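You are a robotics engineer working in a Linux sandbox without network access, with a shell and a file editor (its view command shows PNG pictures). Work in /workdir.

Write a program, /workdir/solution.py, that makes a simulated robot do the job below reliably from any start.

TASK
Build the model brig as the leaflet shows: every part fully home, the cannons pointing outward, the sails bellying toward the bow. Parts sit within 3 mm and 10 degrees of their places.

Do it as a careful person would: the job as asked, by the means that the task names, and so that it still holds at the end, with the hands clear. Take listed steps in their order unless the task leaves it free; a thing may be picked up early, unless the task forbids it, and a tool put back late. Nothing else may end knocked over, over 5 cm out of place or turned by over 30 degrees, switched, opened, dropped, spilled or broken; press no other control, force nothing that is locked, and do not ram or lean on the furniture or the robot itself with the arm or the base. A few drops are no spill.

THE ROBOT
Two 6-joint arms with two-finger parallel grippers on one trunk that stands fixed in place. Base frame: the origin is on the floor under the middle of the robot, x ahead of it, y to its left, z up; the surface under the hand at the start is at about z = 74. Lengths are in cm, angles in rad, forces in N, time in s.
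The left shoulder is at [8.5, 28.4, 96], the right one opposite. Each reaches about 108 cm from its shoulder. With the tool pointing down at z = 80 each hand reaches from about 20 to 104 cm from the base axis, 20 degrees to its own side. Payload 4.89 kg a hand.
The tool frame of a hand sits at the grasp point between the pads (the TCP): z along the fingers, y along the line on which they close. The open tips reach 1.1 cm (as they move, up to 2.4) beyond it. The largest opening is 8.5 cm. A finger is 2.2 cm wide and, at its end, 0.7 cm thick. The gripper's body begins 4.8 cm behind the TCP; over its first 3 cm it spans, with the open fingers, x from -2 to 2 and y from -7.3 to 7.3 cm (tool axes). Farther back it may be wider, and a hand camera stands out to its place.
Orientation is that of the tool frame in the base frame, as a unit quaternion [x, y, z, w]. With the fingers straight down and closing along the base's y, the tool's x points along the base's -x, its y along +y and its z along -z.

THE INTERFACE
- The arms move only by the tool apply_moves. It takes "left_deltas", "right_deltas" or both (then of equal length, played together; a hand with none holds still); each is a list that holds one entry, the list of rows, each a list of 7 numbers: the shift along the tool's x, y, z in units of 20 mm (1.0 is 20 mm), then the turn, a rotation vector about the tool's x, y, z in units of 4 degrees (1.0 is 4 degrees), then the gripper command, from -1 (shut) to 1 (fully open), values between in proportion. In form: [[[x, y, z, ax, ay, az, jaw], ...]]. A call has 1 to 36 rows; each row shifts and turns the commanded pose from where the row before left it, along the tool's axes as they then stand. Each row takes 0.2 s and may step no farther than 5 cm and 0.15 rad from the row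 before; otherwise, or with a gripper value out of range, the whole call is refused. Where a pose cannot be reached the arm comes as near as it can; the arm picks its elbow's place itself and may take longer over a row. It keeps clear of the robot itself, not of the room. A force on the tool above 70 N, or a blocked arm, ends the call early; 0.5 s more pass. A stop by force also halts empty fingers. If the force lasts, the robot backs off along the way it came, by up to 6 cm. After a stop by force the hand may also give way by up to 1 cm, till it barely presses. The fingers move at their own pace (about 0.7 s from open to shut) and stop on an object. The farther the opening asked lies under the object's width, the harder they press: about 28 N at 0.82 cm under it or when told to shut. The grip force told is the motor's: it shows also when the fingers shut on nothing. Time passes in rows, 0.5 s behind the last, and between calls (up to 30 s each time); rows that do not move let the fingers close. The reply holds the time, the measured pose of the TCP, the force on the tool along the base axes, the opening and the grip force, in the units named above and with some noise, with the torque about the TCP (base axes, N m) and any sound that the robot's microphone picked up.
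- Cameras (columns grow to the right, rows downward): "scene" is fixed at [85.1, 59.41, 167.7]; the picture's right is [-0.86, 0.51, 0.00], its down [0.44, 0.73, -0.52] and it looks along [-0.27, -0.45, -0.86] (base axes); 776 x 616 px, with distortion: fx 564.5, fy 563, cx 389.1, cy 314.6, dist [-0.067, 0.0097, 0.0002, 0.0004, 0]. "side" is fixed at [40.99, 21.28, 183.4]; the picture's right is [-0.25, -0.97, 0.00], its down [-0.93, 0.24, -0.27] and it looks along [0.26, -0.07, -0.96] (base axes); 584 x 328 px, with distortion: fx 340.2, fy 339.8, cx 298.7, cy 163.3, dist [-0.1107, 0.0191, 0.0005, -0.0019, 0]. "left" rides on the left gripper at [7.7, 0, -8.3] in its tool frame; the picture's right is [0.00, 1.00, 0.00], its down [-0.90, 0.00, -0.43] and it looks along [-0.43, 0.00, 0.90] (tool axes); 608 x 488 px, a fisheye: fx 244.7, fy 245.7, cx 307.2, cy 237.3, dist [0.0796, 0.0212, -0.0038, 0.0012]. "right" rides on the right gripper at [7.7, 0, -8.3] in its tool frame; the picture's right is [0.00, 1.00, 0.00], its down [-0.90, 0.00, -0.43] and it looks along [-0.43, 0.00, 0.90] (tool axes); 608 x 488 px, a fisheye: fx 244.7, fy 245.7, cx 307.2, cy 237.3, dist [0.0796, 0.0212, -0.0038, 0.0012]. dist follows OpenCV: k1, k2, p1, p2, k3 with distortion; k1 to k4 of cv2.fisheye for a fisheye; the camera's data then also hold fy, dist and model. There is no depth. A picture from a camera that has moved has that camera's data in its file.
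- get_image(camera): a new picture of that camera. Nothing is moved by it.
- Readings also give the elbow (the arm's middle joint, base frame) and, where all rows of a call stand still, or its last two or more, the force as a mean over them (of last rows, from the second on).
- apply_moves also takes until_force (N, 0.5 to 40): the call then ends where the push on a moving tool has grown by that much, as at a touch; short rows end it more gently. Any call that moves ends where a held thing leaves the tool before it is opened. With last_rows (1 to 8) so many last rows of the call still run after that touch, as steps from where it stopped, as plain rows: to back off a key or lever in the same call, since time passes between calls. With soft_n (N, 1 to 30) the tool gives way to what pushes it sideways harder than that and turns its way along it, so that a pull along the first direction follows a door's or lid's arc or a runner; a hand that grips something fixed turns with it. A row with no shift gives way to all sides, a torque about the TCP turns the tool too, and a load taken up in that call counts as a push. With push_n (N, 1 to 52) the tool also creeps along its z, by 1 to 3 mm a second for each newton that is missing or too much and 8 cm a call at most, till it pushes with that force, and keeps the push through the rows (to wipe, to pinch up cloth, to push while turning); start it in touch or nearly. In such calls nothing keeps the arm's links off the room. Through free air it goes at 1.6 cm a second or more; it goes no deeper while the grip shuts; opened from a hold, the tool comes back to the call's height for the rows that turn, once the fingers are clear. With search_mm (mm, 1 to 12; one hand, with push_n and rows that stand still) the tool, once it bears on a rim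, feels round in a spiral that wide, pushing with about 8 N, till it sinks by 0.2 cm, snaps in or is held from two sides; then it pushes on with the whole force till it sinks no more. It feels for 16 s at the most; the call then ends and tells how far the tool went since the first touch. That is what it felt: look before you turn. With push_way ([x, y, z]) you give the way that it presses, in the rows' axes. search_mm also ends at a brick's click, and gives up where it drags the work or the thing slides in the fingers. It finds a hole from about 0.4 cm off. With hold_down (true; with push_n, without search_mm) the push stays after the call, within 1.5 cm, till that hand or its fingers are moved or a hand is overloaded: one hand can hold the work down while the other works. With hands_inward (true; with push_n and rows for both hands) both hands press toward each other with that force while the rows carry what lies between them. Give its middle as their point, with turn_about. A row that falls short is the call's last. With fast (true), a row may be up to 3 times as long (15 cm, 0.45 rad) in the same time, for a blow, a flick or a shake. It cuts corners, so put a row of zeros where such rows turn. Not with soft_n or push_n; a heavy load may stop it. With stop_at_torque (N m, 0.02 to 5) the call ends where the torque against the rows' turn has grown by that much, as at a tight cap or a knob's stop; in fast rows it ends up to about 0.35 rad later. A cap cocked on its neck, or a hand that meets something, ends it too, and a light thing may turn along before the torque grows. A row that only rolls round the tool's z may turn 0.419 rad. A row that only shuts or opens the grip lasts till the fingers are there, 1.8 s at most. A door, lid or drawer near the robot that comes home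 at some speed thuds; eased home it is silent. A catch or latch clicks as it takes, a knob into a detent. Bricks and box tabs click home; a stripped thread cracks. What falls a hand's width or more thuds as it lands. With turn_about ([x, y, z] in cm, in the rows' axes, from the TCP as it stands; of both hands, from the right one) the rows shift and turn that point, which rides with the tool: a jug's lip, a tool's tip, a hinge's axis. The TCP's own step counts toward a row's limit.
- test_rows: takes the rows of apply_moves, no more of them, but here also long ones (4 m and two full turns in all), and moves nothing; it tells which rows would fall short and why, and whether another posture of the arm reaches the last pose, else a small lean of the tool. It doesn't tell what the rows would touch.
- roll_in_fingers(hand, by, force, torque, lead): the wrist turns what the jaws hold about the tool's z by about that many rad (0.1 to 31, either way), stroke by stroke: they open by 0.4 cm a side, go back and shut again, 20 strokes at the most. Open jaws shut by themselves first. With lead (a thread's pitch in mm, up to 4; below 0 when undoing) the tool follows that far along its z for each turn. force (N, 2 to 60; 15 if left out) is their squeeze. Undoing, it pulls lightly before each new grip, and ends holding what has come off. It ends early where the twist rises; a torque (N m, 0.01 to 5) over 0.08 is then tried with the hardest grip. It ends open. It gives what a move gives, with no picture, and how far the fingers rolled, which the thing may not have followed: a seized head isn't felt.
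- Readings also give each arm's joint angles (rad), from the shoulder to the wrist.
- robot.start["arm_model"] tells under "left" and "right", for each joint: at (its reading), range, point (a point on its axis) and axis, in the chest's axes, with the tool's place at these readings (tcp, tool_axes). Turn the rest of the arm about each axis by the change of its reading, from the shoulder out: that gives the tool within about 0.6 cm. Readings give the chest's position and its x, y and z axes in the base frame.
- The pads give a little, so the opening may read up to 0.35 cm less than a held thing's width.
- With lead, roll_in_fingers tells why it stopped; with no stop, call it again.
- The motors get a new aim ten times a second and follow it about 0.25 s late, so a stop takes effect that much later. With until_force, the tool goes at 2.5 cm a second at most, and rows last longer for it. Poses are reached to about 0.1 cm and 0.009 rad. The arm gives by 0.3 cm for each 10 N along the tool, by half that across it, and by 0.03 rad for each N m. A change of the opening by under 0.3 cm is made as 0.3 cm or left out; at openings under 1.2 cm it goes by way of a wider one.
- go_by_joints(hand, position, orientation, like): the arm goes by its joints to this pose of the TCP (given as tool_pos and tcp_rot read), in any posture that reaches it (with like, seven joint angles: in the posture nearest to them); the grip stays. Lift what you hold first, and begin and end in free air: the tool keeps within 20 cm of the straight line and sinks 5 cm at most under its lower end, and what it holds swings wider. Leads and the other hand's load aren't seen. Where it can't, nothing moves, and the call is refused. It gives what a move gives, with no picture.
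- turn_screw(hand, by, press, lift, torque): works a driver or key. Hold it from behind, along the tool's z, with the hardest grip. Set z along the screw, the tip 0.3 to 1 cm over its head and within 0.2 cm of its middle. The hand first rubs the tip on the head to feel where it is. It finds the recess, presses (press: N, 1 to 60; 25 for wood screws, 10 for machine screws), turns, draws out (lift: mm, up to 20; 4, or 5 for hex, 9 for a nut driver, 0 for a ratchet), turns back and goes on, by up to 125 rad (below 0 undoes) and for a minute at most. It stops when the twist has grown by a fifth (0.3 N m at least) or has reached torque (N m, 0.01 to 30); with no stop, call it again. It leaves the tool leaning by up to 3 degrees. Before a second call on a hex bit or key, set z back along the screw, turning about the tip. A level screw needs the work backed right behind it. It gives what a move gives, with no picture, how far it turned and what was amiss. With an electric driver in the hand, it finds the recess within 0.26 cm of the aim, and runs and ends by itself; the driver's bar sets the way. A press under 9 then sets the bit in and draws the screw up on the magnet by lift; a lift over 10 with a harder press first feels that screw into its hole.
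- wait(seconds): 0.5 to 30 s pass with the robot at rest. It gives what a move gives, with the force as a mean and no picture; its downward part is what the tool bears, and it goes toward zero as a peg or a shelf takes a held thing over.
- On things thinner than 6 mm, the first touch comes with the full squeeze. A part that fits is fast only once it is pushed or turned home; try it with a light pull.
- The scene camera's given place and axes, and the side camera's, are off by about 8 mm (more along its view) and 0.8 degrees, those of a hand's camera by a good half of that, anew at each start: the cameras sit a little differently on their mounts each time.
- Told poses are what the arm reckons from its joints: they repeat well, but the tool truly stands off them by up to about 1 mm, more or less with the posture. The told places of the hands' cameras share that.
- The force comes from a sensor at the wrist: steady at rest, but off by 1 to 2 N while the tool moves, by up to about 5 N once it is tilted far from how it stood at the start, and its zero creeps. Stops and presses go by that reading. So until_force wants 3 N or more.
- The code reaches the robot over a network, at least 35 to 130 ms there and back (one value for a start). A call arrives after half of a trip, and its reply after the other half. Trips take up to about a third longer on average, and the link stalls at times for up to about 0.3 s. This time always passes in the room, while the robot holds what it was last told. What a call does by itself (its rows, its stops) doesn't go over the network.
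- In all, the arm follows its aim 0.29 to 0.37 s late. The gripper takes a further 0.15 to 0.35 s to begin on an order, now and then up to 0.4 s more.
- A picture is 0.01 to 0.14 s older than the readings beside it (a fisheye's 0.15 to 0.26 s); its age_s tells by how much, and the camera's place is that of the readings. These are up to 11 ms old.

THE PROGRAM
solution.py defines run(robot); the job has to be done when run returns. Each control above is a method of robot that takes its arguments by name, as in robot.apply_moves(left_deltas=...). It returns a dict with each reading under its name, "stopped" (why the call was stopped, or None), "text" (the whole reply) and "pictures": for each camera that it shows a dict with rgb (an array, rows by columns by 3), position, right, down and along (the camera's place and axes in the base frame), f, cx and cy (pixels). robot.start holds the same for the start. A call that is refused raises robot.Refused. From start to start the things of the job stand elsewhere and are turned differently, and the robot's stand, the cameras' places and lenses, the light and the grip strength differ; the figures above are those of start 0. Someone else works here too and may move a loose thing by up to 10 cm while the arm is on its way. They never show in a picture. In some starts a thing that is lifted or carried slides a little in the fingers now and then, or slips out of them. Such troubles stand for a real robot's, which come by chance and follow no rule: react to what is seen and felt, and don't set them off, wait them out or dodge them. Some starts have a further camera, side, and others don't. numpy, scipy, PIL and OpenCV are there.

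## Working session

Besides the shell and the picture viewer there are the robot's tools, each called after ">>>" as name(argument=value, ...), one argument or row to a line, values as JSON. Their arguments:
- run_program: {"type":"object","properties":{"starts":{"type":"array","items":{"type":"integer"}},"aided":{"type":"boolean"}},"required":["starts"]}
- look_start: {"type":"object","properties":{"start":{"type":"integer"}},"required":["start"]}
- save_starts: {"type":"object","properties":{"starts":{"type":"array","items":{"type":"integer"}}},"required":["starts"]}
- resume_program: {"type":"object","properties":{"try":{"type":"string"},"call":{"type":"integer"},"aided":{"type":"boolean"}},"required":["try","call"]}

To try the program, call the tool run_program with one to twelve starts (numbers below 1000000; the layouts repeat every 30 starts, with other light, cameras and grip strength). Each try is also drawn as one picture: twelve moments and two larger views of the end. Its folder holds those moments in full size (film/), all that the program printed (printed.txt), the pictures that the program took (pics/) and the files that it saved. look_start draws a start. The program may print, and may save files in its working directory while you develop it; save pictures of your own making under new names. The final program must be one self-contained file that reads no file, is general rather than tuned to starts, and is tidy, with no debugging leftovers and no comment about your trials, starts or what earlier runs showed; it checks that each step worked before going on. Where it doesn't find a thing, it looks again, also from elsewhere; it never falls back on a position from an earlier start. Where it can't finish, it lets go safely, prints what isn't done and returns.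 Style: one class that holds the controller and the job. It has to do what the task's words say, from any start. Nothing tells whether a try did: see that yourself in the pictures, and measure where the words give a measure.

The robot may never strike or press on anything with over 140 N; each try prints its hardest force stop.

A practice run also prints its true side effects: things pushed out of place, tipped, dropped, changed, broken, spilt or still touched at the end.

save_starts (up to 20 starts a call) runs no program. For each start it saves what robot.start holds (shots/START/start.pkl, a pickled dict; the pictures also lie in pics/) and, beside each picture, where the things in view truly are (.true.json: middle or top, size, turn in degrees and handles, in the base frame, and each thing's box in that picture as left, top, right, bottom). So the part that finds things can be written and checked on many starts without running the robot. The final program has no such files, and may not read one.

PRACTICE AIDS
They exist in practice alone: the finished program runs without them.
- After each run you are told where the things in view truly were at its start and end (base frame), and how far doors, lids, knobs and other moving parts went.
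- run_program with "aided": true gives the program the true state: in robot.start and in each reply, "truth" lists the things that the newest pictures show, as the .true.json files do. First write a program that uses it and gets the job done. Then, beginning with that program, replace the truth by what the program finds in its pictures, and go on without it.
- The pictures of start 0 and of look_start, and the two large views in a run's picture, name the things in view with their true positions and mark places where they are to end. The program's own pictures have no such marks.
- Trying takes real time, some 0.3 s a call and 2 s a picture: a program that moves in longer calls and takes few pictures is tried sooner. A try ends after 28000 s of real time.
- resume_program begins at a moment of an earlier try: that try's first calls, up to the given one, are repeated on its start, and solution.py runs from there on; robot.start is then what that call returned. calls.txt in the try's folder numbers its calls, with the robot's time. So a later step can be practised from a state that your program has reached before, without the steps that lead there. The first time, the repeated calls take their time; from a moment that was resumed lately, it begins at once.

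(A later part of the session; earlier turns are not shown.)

```bash
cd /workdir && cat src/q_do.py
```

```text
    # ---- handling a part

    def approach(self, plan):
        """Goes to just above a part. Tells whether it and its neighbours still lie as they did."""
        thing, was = plan.thing, plan.thing.place
        if not self.travel(plan.hand, was @ plan.tool @ pose(-6 * Z), plan.opening):
            return False
        view = self.snap(plan.hand)
        gone = self.forget_gone([view])
        if gone:
            self.rescan(gone[0].place[:3, 3], gone[0].kind)
            return False
        others = self.solids(thing)
        place, share = fit_part(thing, [view], others)
        if share > 0.25 and not thing.upright:
            place = fit_part(thing, [view] + thing.views, others)[0]
        self.note('approach', share, inverse(was) @ place)
        thing.sure = share > 0.25 and norm(place[:3, 3] - was[:3, 3]) < 0.8 and angle_between(place, was) < 12
        if thing.sure:
            self.relocate(thing, place)
        return thing.sure

    def grasp(self, plan):
        """Takes up a part from just above it. Tells whether it is in the hand."""
        thing, hand = plan.thing, plan.hand
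        tool, thing.sure = thing.place @ plan.tool, False
        above = tool @ pose(-3 * Z)
        descent = between(self.tool(hand), above, 0.5) + between(above, tool, 0.5) + [tool]
        if self.follow(hand, descent, until_force=8) and norm(self.tool(hand)[:3, 3] - tool[:3, 3]) < 0.4:
            self.set_jaw(hand, 0)
            if abs(self.width(hand) - plan.width + 0.1) < 0.4:
                grip, meant = inverse(self.tool(hand)) @ thing.place, inverse(plan.tool)
                grip = swing(grip[:3, :3] @ meant[1, :3], Y) @ pose(-tip_of(plan.width) * Z) @ grip
                thing.grip = pose((0, meant[1, 3] - grip[1, 3], tip_of(plan.width))) @ grip
                thing.width, self.load[hand] = self.width(hand), thing
                self.remove(thing)
                self.move(hand, nudged(self.tool(hand), max(thing.kind.depth + 0.8, 2) * Z), 0.6)
                return True
            self.set_jaw(hand, plan.opening)
        self.move(hand, self.tool(hand) @ pose(-6 * Z))
        return False

    def holds(self, hand):
        """Whether the hand's load is still between its fingers as it was."""
        return abs(self.width(hand) - self.load[hand].width) < 0.25

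    def is_empty(self, hand):
        """Whether the fingers shut on nothing."""
        self.set_jaw(hand, 0)
        return self.width(hand) < 0.15

    def refit_load(self, hand, view):
        """Fits the held part to the hand's picture; it may have slid or tipped in the fingers."""
        thing, tool, fits = self.load[hand], self.tool(hand), []
        pads = carry(tool, 1.5 * Z)
        for slip in itertools.product((0, -0.25, 0.25), (0, 0.3, 0.6), (0, -4, 4, -8, 8)):
            aside, down, tip = slip
            guess = nudged(tool @ thing.grip, aside * tool[:3, 0] - down * Z, np.radians(tip) * tool[:3, 1], pads)
            stiffness = springs((0.1, 0.04, 0.1 if down else 0.02), (0.4, 2 if tip else 1, 1), tool)
            place, share = fit_edges(thing.shape, guess, [view], stiffness, about=pads)
            fits.append(Record(place=place, merit=share - 0.07 * any(slip) - 0.04 * np.count_nonzero(slip)))
        thing.grip = inverse(tool) @ max(fits, key=lambda fit: fit.merit).place
        self.note('load', fits[0].merit, max(fit.merit for fit in fits))

    def sight_seat(self, seat, view, hand):
        """Where this hand's picture shows a seat, by the deck or by the mast under it; None if it does not."""
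        load, hull = self.load[hand], self.hull.place
        others = self.solids(self.hull, *[other.part for other in seat.under])
        others.append((load.shape, self.tool(hand) @ load.grip))
        if not seat.under:
            return self.seat_place(seat) if self.sight_deck(view, self.seat_place(seat)[:3, 3], others) else None
        rig = make_shape([(carry(other.offset, corners), paint)
                          for other in seat.under for corners, paint in other.kind.shape.pieces], 0.3)
        fits = []
        for shift in 0.2 * np.array([0 * X, X, -X, Y, -Y]):
            place, share = fit_edges(rig, nudged(hull, shift), [view], springs((0.2, 0.2, 0.02), [0.02] * 3), others,
                                     reaches=(5, 3, 2, 1.5))
            fits.append(Record(place=place, merit=share - 0.3 * norm(shift)))
        best = max(fits, key=lambda fit: fit.merit)
        self.note('support', best.merit, (best.place - hull)[:2, 3])
        return best.place @ seat.offset if best.merit > 0.3 else None

    def settle_at(self, hand, goal, up):
        """Comes down on a pose exactly; small steps stick, so a miss is made good from higher up."""
        self.move(hand, goal, 0.5)
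        for _ in range(2):
            miss = goal[:3, 3] - self.tool(hand)[:3, 3]
            if norm(miss - (miss @ up) * up) < 0.04 and angle_between(self.tool(hand), goal) < 0.4:
                break
            above = nudged(goal, up)
            self.follow(hand, [above, above] + between(above, goal, 0.5) + [goal])

    def press(self, hand, way, force, **options):
        tool = self.tool(hand)
        self.follow(hand, [tool, tool], push_n=force, push_way=[float(v) for v in way @ tool[:3, :3]], **options)

    def push_home(self, hand, place, search):
        """Lowers the held part into a seat by touch and pushes it home. Tells whether it went all the way."""
        thing, up = self.load[hand], place[:3, 2]

        def gap():
            return (inverse(place) @ self.tool(hand) @ thing.grip)[2, 3]

        self.move(hand, nudged(self.tool(hand), -(gap() + 0.5) * up), 0.1 + thing.kind.depth / 20, until_force=6)
        self.note('touch', gap())
        if gap() > 0.2 and self.holds(hand):
            self.press(hand, -up, 12, search_mm=search)
            self.note('searched', gap())
        for force, slack in ((15, 0.1), (30, min(thing.kind.depth / 2, 0.35))):
            if gap() > 0.22 + thing.kind.depth / 4 or not self.holds(hand):
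                break
            self.press(hand, -up, force)
            self.press(hand, -up, 2)
            self.note('pushed', force, gap())
            if gap() < slack:
                return True
        return False

    def insert(self, plan):
        """Sets the held part into its seat, feeling wider at each attempt. Tells whether it is home."""
        thing, hand, depth = plan.thing, plan.hand, plan.seat.kind.depth

        def tool_at(place, height):
            return place @ pose(height * Z) @ plan.variant @ inverse(thing.grip)

        for attempt, search in enumerate((3, 5, 5, 7)):
            above = tool_at(self.seat_place(plan.seat), depth + 1.6 + attempt)
            if not (self.holds(hand) and self.travel(hand, above) and self.holds(hand)):
                break
            view = self.snap(hand)
            self.refit_load(hand, view)
            place = self.sight_seat(plan.seat, view, hand)
            if place is None and attempt == 0:
                self.refind_ship(hand)
                continue
            place = self.seat_place(plan.seat) if place is None else place
            self.settle_at(hand, tool_at(place, depth + 0.4), place[:3, 2])
            if self.push_home(hand, place, search):
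                return True
            self.move(hand, nudged(self.tool(hand), (tool_at(place, depth + 1.6) - self.tool(hand))[2, 3] * Z), 0.5)
        return False

    def release(self, hand, place, opening):
        """Lets the held part go, where it stands at this place, and draws the hand away."""
        thing, self.load[hand] = self.load[hand], None
        thing.place = place
        self.add(thing)
        self.set_jaw(hand, opening)
        self.move(hand, self.tool(hand) @ pose(-6 * Z), 1.5)

    def set_down(self, hand, place, opening):
        """Lays the held part down at a place, or puts it back on its stand there, by touch."""
        thing = self.load[hand]
        depth = thing.kind.depth if thing.rest.stand and place is thing.place else 0
        hovers = [nudged(place, (depth + height) * Z) @ inverse(thing.grip) for height in (1.5, 7)]
        if any(not self.is_empty(hand) and self.travel(hand, hover) for hover in hovers) and self.holds(hand):
            self.refit_load(hand, self.snap(hand))
            self.settle_at(hand, nudged(place, (depth + 1) * Z) @ inverse(thing.grip), Z)
            if depth:
                self.push_home(hand, place, 5)
        if not self.is_empty(hand):
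            corners = carry(self.tool(hand) @ thing.grip, thing.shape.corners)
            self.move(hand, nudged(self.tool(hand), (TABLE_TOP - 0.5 - corners[:, 2].min()) * Z), 0.2, until_force=4)
            self.release(hand, self.tool(hand) @ thing.grip, max(opening, self.width(hand) + 0.5))

    def push_free(self, thing):
        """Pushes a part that the fingers do not get hold of toward the open. Tells whether it could."""
        plan = not thing.rest.stand and not is_aloft(thing) and self.plan_push(thing)
        if not plan or not self.travel(plan.hand, plan.tool @ pose(-6 * Z), 0):
            return False
        if self.move(plan.hand, plan.tool, 0.5, until_force=6):
            self.move(plan.hand, nudged(plan.tool, plan.shift), 0.5, until_force=8)
            self.relocate(thing, nudged(thing.place, 0.8 * (self.tool(plan.hand) - plan.tool)[:3, 3]))
        self.move(plan.hand, self.tool(plan.hand) @ pose(-6 * Z))
        thing.sure = False
        return True

    def shows(self, thing, views):
        """Whether a fitted part's colours and edges show in these pictures or, failing that, in closer ones."""
        def bear_out(views):
            share = fit_edges(thing.shape, thing.place, views, springs([0.08] * 3, (1, 1, 2)), self.solids(thing))[1]
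            self.note('shows', thing.kind.name, share, likeness(thing, views, self.solids()) + 5 * (share - 0.25))
            return likeness(thing, views, self.solids()) + 5 * (share - 0.25) > 0

        return bear_out(views) or bear_out(self.look_round(carry(thing.place, thing.shape.middle), 20, 25))

    def carry_out(self, plan):
        """Takes a part to its seat, or to where it is laid down on the way. Tells whether that worked."""
        thing, hand = plan.thing, plan.hand
        if not self.approach(plan) or not self.grasp(plan):
            return False
        if plan.seat and self.insert(plan):
            self.release(hand, self.seat_place(plan.seat), plan.release)
            if self.shows(thing, [self.snap(hand)]):
                thing.loose, plan.seat.part = False, thing
            else:
                self.remove(thing)
                self.rescan(thing.place[:3, 3], thing.kind)
            return not thing.loose
        self.set_down(hand, *((thing.place, plan.opening) if plan.seat else (plan.goal, plan.release)))
        if self.load[hand]:
            self.load[hand], lost = None, self.tool(hand)[:3, 3]
            self.set_jaw(hand, 4)
            self.rescan(lost, thing.kind)
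            self.search(thing.kind)
        return not plan.seat

    # ---- the build

    def fill(self, seats):
        """Carries out one step of the leaflet. Tells whether all its seats are filled."""
        kind, second_looks = seats[0].kind, 1
        for _ in range(7 + 3 * len(seats)):
            free = [seat for seat in seats if seat.part is None]
            if not free:
                break
            for _ in range(2):
                if not self.loose(kind):
                    self.search(kind)
                for thing in self.loose(kind):
                    if not thing.sure:
                        self.examine(thing)
            plan = self.next_move(free)
            if plan:
                tried = plan.hand, plan.thing.place @ plan.tool
                kind.failed = [] if self.carry_out(plan) else kind.failed + [tried]
                if len(kind.failed) % 4 == 3 and any(thing is plan.thing for thing in self.loose()):
                    self.push_free(plan.thing)
            elif not any(map(self.push_free, self.loose(kind))):
                if not (second_looks and self.loose(kind)):
                    break
                second_looks -= 1
                for thing in self.loose(kind):
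                    thing.sure = False
        return all(seat.part for seat in seats)

    def inspect(self):
        """Looks the finished ship over; a seat whose part does not show counts as empty."""
        views = self.look_round(carry(self.hull.place, 8 * Z), 30, 30)
        for seat in self.seats:
            if not self.shows(seat.part, views):
                seat.part = None

    def build(self):
        try:
            if self.survey() and all(map(self.fill, self.steps)):
                self.inspect()
        except self.robot.Refused as refusal:
            print('The robot refused a move:', refusal)
        for hand in HANDS:
            if self.load[hand]:
                self.set_down(hand, self.load[hand].place, 0)
            self.park(hand)
        undone = [seat.kind.name for seat in self.seats if seat.part is None]
        print('Not fitted: ' + ', '.join(undone) if undone else 'The brig is built.')
```

```bash
cd /workdir && cat src/a_geom.py src/b_shape.py src/c_kit.py
```

```text
"""Builds the model brig of the leaflet with a two-armed robot.

Every part has a shape model. The hand cameras find the parts by fitting these models to their
pictures, a planner picks the hand and the grip that suit both the part and its seat, and the
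part is eased into the seat by touch. Lengths are in cm, poses are 4 x 4 matrices.
"""
import contextlib
import functools
import itertools
from types import SimpleNamespace as Record

import cv2
import numpy as np
from scipy.spatial import ConvexHull, KDTree
from scipy.spatial.transform import Rotation

cv2.setNumThreads(1)
X, Y, Z = np.eye(3)
HANDS = ('left', 'right')


# ---------------------------------------------------------------------------------- poses

def norm(v):
    return np.sqrt((v * v).sum(-1))


def unit(v):
    return v / (norm(v)[..., None] + 1e-12)


def pose(at=(0, 0, 0), turn=(0, 0, 0)):
    """The pose with this place and this rotation vector."""
    out = np.eye(4)
    out[:3, :3] = cv2.Rodrigues(np.array(turn, float))[0]
    out[:3, 3] = at
    return out


def spin(axis, degrees):
    return pose(turn=np.radians(degrees) * axis)


def swing(start, end):
    """The smallest rotation that takes one direction to another."""
    axis = np.cross(start, end)
    angle = np.arctan2(norm(axis), start @ end)
    return pose(turn=angle * unit(axis if norm(axis) > 1e-9 else np.cross(start, (0.6, 0.8, 0))))


def nudged(place, shift=(0, 0, 0), turn=(0, 0, 0), about=None):
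    """A pose turned about a point (its own origin if none is given) and shifted, in outer axes."""
    about = place[:3, 3] if about is None else about
    return pose(about + shift, turn) @ pose(-about) @ place


def inverse(p):
    out = np.eye(4)
    out[:3, :3] = p[:3, :3].T
    out[:3, 3] = -p[:3, 3] @ p[:3, :3]
    return out


def carry(p, points):
    """Points of a frame, seen from the frame in which it has the pose p, or each of a stack of poses."""
    return points @ p[..., :3, :3].swapaxes(-1, -2) + (p[:3, 3] if p.ndim == 2 else p[:, None, :3, 3])


def turn_of(p):
    return Rotation.from_matrix(p[:3, :3]).as_rotvec()


def angle_between(a, b):
    """The angle between two poses, in degrees."""
    return np.degrees(np.arccos(np.clip(((a[:3, :3] * b[:3, :3]).sum() - 1) / 2, -1, 1)))


# --------------------------------------------------------------------------------- shapes

# For each paint: how far its hue scatters, and its colour from deep shade to full light.
PAINTS = {'red': (0.16, (40, 16, 9), (80, 20, 12), (125, 35, 25), (150, 90, 70)),
          'brass': (0.13, (70, 45, 8), (120, 88, 20), (150, 120, 45), (200, 180, 110)),
          'black': (0.09, (15, 12, 10), (46, 43, 36), (80, 72, 60), (115, 112, 105)),
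          'brown': (0.09, (40, 26, 14), (85, 58, 37), (120, 92, 67), (160, 135, 110)),
          'tan': (0.07, (95, 66, 32), (140, 108, 62), (184, 155, 108), (215, 195, 150)),
          'white': (0.05, (95, 92, 78), (150, 152, 140), (192, 185, 175), (230, 228, 222)),
          'blue': (0.08, (30, 52, 95), (55, 93, 158), (75, 105, 160), (115, 135, 175)),
          'cloth': (0.05, (72, 76, 50), (112, 102, 72), (145, 130, 99), (175, 155, 120), (195, 187, 160),
                    (245, 225, 200)),
          'wheel': (0.08, (60, 38, 16), (100, 70, 35), (130, 100, 58), (160, 130, 85)),
          'mat': (0.05, (20, 40, 25), (42, 74, 50), (70, 115, 92), (100, 145, 122)),
          'table': (0.045, (135, 100, 68), (190, 155, 120), (215, 175, 140), (215, 200, 175)),
          'shadow': (0.06, (35, 20, 10), (57, 35, 20)),
          'print': (0.1, (192, 185, 175))}


def box(sx, sy, z0, z1, x=0.0, y=0.0):
    return np.array(list(itertools.product((x - sx / 2, x + sx / 2), (y - sy / 2, y + sy / 2), (z0, z1))))


def lathe(profile, start=(0, 0, 0), axis=Z, sides=16):
    """Rings (distance along the axis, radius) round an axis."""
    u = unit(np.cross(axis, Y if abs(axis[1]) < 0.9 else X))
    a = np.arange(sides)[:, None] * 2 * np.pi / sides
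    ring = np.cos(a) * u + np.sin(a) * np.cross(axis, u)
    return np.concatenate([np.array(start) + t * axis + r * ring for t, r in profile])


def peg(side, z0, z1, taper):
    """A square peg whose end at z1 is chamfered."""
    tip = side - 1.2 * abs(taper)
    return np.vstack([box(side, side, z0, z1 - taper), box(tip, tip, z1, z1)])


def mirrored(points, axis):
    return np.vstack([points, np.array(points) * (1 - 2 * axis)])


def make_solid(pieces):
    """A rigid body made of convex pieces, each given by its corners."""
    hulls = [ConvexHull(piece) for piece in pieces]
    faces = [np.unique(hull.equations.round(4) + 0.0, axis=0, return_inverse=True) for hull in hulls]
    corners = np.vstack(pieces)
    middle = (corners.min(0) + corners.max(0)) / 2
    return Record(hulls=hulls, face_of=[f[1].ravel() for f in faces], corners=corners, middle=middle,
                  planes=np.vstack([f[0] for f in faces]).astype(np.float32),
                  first=np.cumsum([0] + [len(f[0]) for f in faces[:-1]]), radius=norm(corners - middle).max())


def distance(solid, points):
    """How far points lie outside a solid (a little too short off its corners)."""
    above = solid.planes[:, :3] @ points.astype(np.float32).T + solid.planes[:, 3:]
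    return np.min([piece.max(0) for piece in np.split(above, solid.first[1:])], axis=0)


def hides(solid, points, eye, grown=-0.015):
    """Which points the solid, grown by so much, hides from the eye."""
    out = np.zeros(len(points), bool)
    near = np.flatnonzero(norm(np.cross(unit(points - eye), solid.middle - eye)) < solid.radius + 0.3)
    if len(near):
        offset = solid.planes[:, 3] - np.float32(grown)
        a = points[near].astype(np.float32) @ solid.planes[:, :3].T + offset
        b = solid.planes[:, :3] @ eye.astype(np.float32) + offset
        t = a / (a - b + np.float32(1e-9))
        enters = np.maximum.reduceat(np.where(a > 0, np.where(b > 0, 2, t), 0), solid.first, axis=1)
        leaves = np.minimum.reduceat(np.where((a <= 0) & (b > 0), t, 1), solid.first, axis=1)
        out[near] = (enters < leaves).any(1)
    return out


def edge_points(hull, face_of, planes, spacing):
    """Rows of point, way along the edge, its two faces and whether it is a sharp one."""
    rows = []
    for i, j in zip(*np.nonzero(face_of[:, None] < face_of[hull.neighbors])):
        f, g = face_of[i], face_of[hull.neighbors[i, j]]
        a, b = hull.points[np.delete(hull.simplices[i], j)]
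        count = max(1, round(norm(b - a) / spacing))
        rest = [*unit(b - a), f, g, planes[f, :3] @ planes[g, :3] < 0.8]
        rows += [[*(a + (k + 0.5) / count * (b - a)), *rest] for k in range(count)]
    return np.array(rows)


def skin_points(hull, spacing):
    """Rows of point, normal and the area that it stands for."""
    a, b, c = hull.points[hull.simplices].transpose(1, 0, 2)
    area = norm(np.cross(b - a, c - a)) / 2
    k = np.arange(max(6, round(area.sum() / spacing ** 2)))
    i = np.searchsorted(np.cumsum(area), (k + 0.5) / len(k) * area.sum())
    u, v = np.sqrt((k * 0.7549 + 0.5) % 1)[:, None], ((k * 0.5698 + 0.5) % 1)[:, None]
    at = a[i] + u * (b[i] - a[i] + v * (c[i] - b[i]))
    return np.c_[at, hull.equations[i, :3], np.full(len(k), area.sum() / len(k))]


def make_shape(pieces, spacing):
    """A solid of painted pieces, with points spread over its edges and its skin."""
    shape = make_solid([corners for corners, _ in pieces])
    edges, skin = [], []
    for hull, face_of, first, (_, paint) in zip(shape.hulls, shape.face_of, shape.first, pieces):
        edges.append(edge_points(hull, face_of + first, shape.planes, min(spacing, 0.5) / 2))
        rows = skin_points(hull, spacing)
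        skin.append(np.c_[rows, np.full(len(rows), list(PAINTS).index(paint))])
    edges, skin = np.vstack(edges), np.vstack(skin)
    edges = edges[distance(shape, edges[:, :3]) > -0.02]
    skin = skin[distance(shape, skin[:, :3] + 0.01 * skin[:, 3:6]) > 0]
    cloud = np.vstack([edges[edges[:, 8] > 0, :3], skin[:, :3], shape.corners])
    shape.cloud = cloud[np.unique(np.round(cloud / spacing), axis=0, return_index=True)[1]]
    shared = KDTree(edges[:, :3]).query(edges[:, :3], 2)[0][:, 1] < 1e-6
    edges = edges[~shared]
    shape.edge_at, shape.edge_way = edges[:, :3], edges[:, 3:6]
    shape.edge_faces, shape.edge_sharp = edges[:, 6:8].astype(int), edges[:, 8] > 0
    shape.skin_at, shape.skin_way = skin[:, :3], skin[:, 3:6]
    shape.skin_area, shape.skin_paint = skin[:, 6], skin[:, 7].astype(int)
    shape.pieces, shape.shown = pieces, None
    return shape


def outline(shape, eye):
    """The edge points that show from the eye, and the ways along them."""
    front = (shape.planes[:, :3] @ eye + shape.planes[:, 3] > 0)[shape.edge_faces]
    i = np.flatnonzero((front[:, 0] != front[:, 1]) | (front[:, 0] & shape.edge_sharp))
    i = i[~hides(shape, shape.edge_at[i], eye)]
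    return shape.edge_at[i], shape.edge_way[i]


ROUND = np.array([[np.sqrt(1 - z * z) * np.cos(2.4 * k), np.sqrt(1 - z * z) * np.sin(2.4 * k), z]
                  for k, z in enumerate(np.linspace(-0.993, 0.993, 140))], np.float32)


def shown_areas(shape, ways, pick):
    """How much of the picked skin points' areas shows to eyes far out along these ways."""
    if shape.shown is None:
        shape.shown = np.float32(np.maximum(ROUND @ shape.skin_way.T, 0) * shape.skin_area)
        for way, areas in zip(ROUND, shape.shown):
            i = np.flatnonzero(areas)
            areas[i] *= ~hides(shape, shape.skin_at[i], shape.middle + 40 * way)
    return shape.shown[:, pick][(ways @ ROUND.T).argmax(-1)]


# -------------------------------------------------------------------------------- the kit

TABLE_TOP, MAT_TOP, DECK_TOP = 74.0, 74.8, 82.1
MAT_HALF, TABLE_LIP = np.array([17.0, 44.0]), 2.2

# The deck's pockets in the hull's frame (x to the bow): middle and size.
POCKETS = {'helm': [(-16.80, 0, 1.86, 2.06)], 'deck house': [(-11.70, 0, 4.65, 4.06)],
           'boat': [(1.33, 0, 3.64, 1.85)], 'mast': [(10.09, 0, 0.98, 0.98), (-6.72, 0, 0.98, 0.98)],
           'cannon': [(x, y, 1.64, 2.44) for x in (5.58, -2.91) for y in (2.9, -2.9)]}
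GUNWALE = np.array([(-18.9, 3.3), (-14.6, 4.25), (-9.7, 4.85), (-4.9, 5.2), (0, 5.28), (4.9, 5.2),
                    (9.7, 4.72), (14.6, 3.5), (17.5, 1.95), (19.8, 0.3)])


def hull_pieces():
    def ring(z, length=1.0, beam=1.0):
        return mirrored(np.c_[GUNWALE * (length, beam), np.full(len(GUNWALE), z)], Y)
    pieces = [(np.vstack([ring(0, 0.99, 0.97), ring(-0.1)]), 'tan'),
              (np.vstack([ring(-0.1, 1.005, 1.03), ring(-2.5, 0.98, 1.03), ring(-6, 0.8, 0.6)]), 'black'),
              (box(30.2, 9.2, -7.3, -6.1), 'black'), (box(2.4, 0.5, -5.5, -1.5, -19.2), 'black'),
              (lathe([(0, 0.85), (1.4, 0.8)], (14.4, 0, 0), sides=8), 'brown'),
              (lathe([(0, 0.36), (10.2, 0.25)], (16.3, 0, 0.8), unit(np.array([4, 0, 1])), 6), 'brown')]
    outer, inner = ring(0), ring(0, 0.975, 0.92)
    order = [*range(len(GUNWALE)), *range(2 * len(GUNWALE) - 1, len(GUNWALE) - 1, -1)]
    for pair in zip(order, np.roll(order, 1)):
        foot = np.vstack([outer[list(pair)], inner[list(pair)]])
        pieces.append((np.vstack([foot, foot + 0.7 * Z]), 'brown'))
    return pieces + [(box(sx, sy, -0.05, 0.004, x, y), 'brown') for row in POCKETS.values() for x, y, sx, sy in row]


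def leaflet_pieces():
    return [(mirrored([(0, 21.2, 0), (14.8, 21.2, 26), (22, 21.2, 0)], Y), 'print')]


def cannon_pieces():
    barrel = lathe([(-1.35, 0.05), (-1.23, 0.3), (-0.94, 0.42), (2.6, 0.29)], (0, 0, 1.98), Y, 12)
    wheels = [(lathe([(-0.84, 0.4), (0.84, 0.4)], (0, y, 0.9), X, 10), 'black') for y in (-0.7, 0.7)]
    return [(box(1.6, 2.4, 0, 1.6), 'red'), (barrel, 'brass')] + wheels


def boat_pieces():
    def oval(profile, length, beam):
        return lathe(profile, sides=24) * (length, beam, 1)
    return [(box(3.6, 1.8, 0, 1.15), 'brown'), (oval([(1.15, 0.55), (1.6, 0.98), (2.37, 1)], 2.96, 1.11), 'white'),
            (oval([(2.27, 1), (2.38, 1)], 2.68, 0.9), 'black')] + \
           [(box(0.5, 1.7, 2.3, 2.42, x), 'tan') for x in (-1.3, 0, 1.3)]


def house_pieces():
    roof = np.vstack([box(5.0, 4.2, 3.0, 3.24), box(4.72, 3.92, 3.4, 3.4)])
    return [(box(4.6, 4.0, 0, 3.0), 'white'), (roof, 'blue'), (box(1.78, 1.38, 3.4, 3.75), 'brown'),
            (box(4.64, 1.0, 0.78, 2.6), 'brown')] + \
           [(box(0.71, 4.04, 1.7, 2.48, x), 'black') for x in (-1.29, 0, 1.29)]


def helm_pieces():
    wheel = [(lathe([(-x, radius), (x, radius)], (0, 0, 2.6), X, sides), 'wheel')
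             for x, radius, sides in ((0.13, 1.22, 16), (0.55, 0.13, 8))]
    posts = [(box(0.39, 1.05, 1.0, 3.07, x), 'brown') for x in (-0.705, 0.705)]
    return [(box(1.8, 2.0, 0, 1.0), 'brown')] + wheel + posts


def mast_pieces():
    bands = [(lathe([(z - 0.09, 0.62), (z + 0.09, 0.62)], sides=12), 'black') for z in (3.9, 5.9, 7.7)]
    return [(peg(0.92, 2.2, 0, -0.2), 'black'), (lathe([(2.2, 0.93), (2.5, 0.93)]), 'black'),
            (lathe([(2.5, 0.61), (8.8, 0.58)], sides=12), 'tan'), (box(1.65, 1.65, 8.8, 9.05), 'white'),
            (peg(0.8, 9.05, 12.2, 0.2), 'white')] + bands


def topmast_pieces():
    return [(lathe([(0, 1.7), (0.4, 1.7)], sides=24), 'black'), (box(1.6, 1.6, 0.4, 1.6), 'white'),
            (box(1.57, 1.57, 1.6, 2.0), 'black'), (lathe([(2.0, 0.46), (6.27, 0.45)], sides=12), 'tan'),
            (box(1.35, 1.35, 6.27, 6.5), 'white'), (peg(0.6, 6.5, 9.5, 0.3), 'white')]


def sail_pieces(collar, span, drop):
    ahead = collar / 2 + 0.25
    yard = lathe([(-span, 0.2), (0, 0.31), (span, 0.2)], (ahead, 0, 0.88), Y, 10)
    u, v = np.meshgrid(np.linspace(-1, 1, 7), np.linspace(0, 1, 5))
    net = np.dstack([ahead + 0.11 + 1.33 * np.sin(2.2 * v) * (1 - 0.63 * u * u), span * u * (0.889 + 0.093 * v),
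                     0.62 - drop * v * (1 - 0.132 * v * (1 - u * u))])
    cloths = [(net[i:i + 3, j:j + 2].reshape(-1, 3), 'cloth') for i in (0, 2) for j in range(6)]
    return [(box(collar, collar, 0, 1.66), 'brown'), (yard, 'brown')] + cloths


def pennant_pieces():
    flag = np.vstack([box(0, 0.12, 2.66, 3.86, 0.15), box(0, 0.12, 3.18, 3.22, 3.27)])
    return [(box(1.4, 1.4, 0, 1.78), 'brown'), (lathe([(1.78, 0.14), (4.0, 0.14)], sides=8), 'tan'), (flag, 'red')]


def make_kind(name, pieces, symmetry, depth, faces, stand=None, eye_side=(0, 0, 0)):
    """A kind of part.

    symmetry: in how many ways it fits its seat; depth: how far it slides in; faces: where to grip
    it (closing axis, width, middle, half breadth, half height, reluctance); stand: the pieces of what
    it is kept on and how high it sits there; eye_side: from where its seat shows past it.
    """
    return Record(name=name, shape=make_shape(pieces, 0.3), depth=depth, faces=faces, eye_side=np.array(eye_side),
                  variants=[spin(Z, 360 / symmetry * i) for i in range(symmetry)],
                  stand=stand and Record(shape=make_shape(stand[0], 0.4), place=pose(-stand[1] * Z)),
                  grips=None, rests=None, failed=[], last_seen=[])


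def make_kinds():
    def square(width, z, half_height, reluctance):
        return [(axis, width, (0, 0, z), width / 2, half_height, reluctance) for axis in (X, Y)]

    def pole(width, z, half_height):
        return [(unit(axis), width, (0, 0, z), 0.2, half_height, 1.5) for axis in (X, Y, X + Y, X - Y)]

    def sail(name, collar, span, drop):
        post = [(lathe([(0, 0.6), (5.22, 0.6)], sides=10), 'tan')]
        return make_kind(name, sail_pieces(collar, span, drop), 1, 3.1,
                         [(Y, collar, (0, 0, 0.83), collar / 2, 0.83, 0),
                          (Z, 1.66, (0, 0, 0.83), collar / 2, collar / 2, 2.7)], (post, 5.22), -X)

    kinds = [make_kind('cannon', cannon_pieces(), 1, 0.5,
                       [(X, 1.6, (0, 0, 0.8), 1.2, 0.8, 0), (Y, 4.1, (0, 0.7, 1.98), 0.25, 0.25, 2.7),
                        (Z, 2.37, (0, 0, 1.19), 0.9, 0.3, 2.7)]),
             make_kind('boat', boat_pieces(), 2, 0.5,
                       [(Y, 2.2, (0, 0, 1.9), 0.9, 0.45, 0), (X, 5.9, (0, 0, 1.95), 0.25, 0.4, 2.7),
                        (Z, 2.4, (0, 0, 1.2), 0.8, 1.5, 2.7)]),
             make_kind('deck house', house_pieces(), 2, 0.5,
                       [(Y, 4.2, (0, 0, 2.6), 1.5, 0.65, 0), (X, 5.0, (0, 0, 2.6), 1.5, 0.65, 0.4),
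                        (Z, 3.65, (0, 0, 1.85), 0.7, 0.9, 2.7)]),
             make_kind('helm', helm_pieces(), 2, 0.5,
                       [(X, 1.8, (0, 0, 2.0), 0.52, 1.05, 0), (Y, 2.9, (0, 0, 2.65), 0.2, 0.3, 2.7),
                        (Z, 4.0, (0, 0, 2.0), 0.3, 0.3, 2.7)]),
             make_kind('mast', mast_pieces(), 4, 2.1, square(0.8, 10.5, 1.45, 0) + pole(1.2, 6.0, 1.5),
                       ([(box(3, 3, 0, 2.2), 'tan')], 0)),
             sail('wide sail', 1.64, 7.1, 4.56),
             make_kind('topmast', topmast_pieces(), 4, 1.4,
                       square(0.6, 7.85, 1.35, 0) + square(1.6, 1.2, 0.8, 1) + pole(0.92, 4.1, 1.2)),
             sail('narrow sail', 1.44, 5.3, 4.21),
             make_kind('pennant', pennant_pieces(), 1, 1.35, square(1.4, 0.9, 0.88, 0))]
    return {kind.name: kind for kind in kinds}


def make_seats(kinds):
    """The leaflet's steps, each a list of seats: for which kind, where on the hull, and on top of which seats."""
    def on_deck(name):
        return [Record(kind=kinds[name], under=[], part=None,
                       offset=pose((x, y, -kinds[name].depth)) @ spin(Z, 180 * (y < 0)))
                for x, y, _, _ in POCKETS[name]]

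    def above(name, height, *steps):
        return [Record(kind=kinds[name], under=under, part=None, offset=nudged(under[0].offset, height * Z))
                for under in zip(*steps)]

    masts = on_deck('mast')
    wide_sails = above('wide sail', 9.08, masts)
    topmasts = above('topmast', 10.82, masts, wide_sails)
    narrow_sails = above('narrow sail', 6.5, topmasts)
    return [on_deck('cannon'), on_deck('boat'), on_deck('deck house'), on_deck('helm'), masts, wide_sails, topmasts,
            narrow_sails, above('pennant', 8.16, topmasts, narrow_sails)]
```

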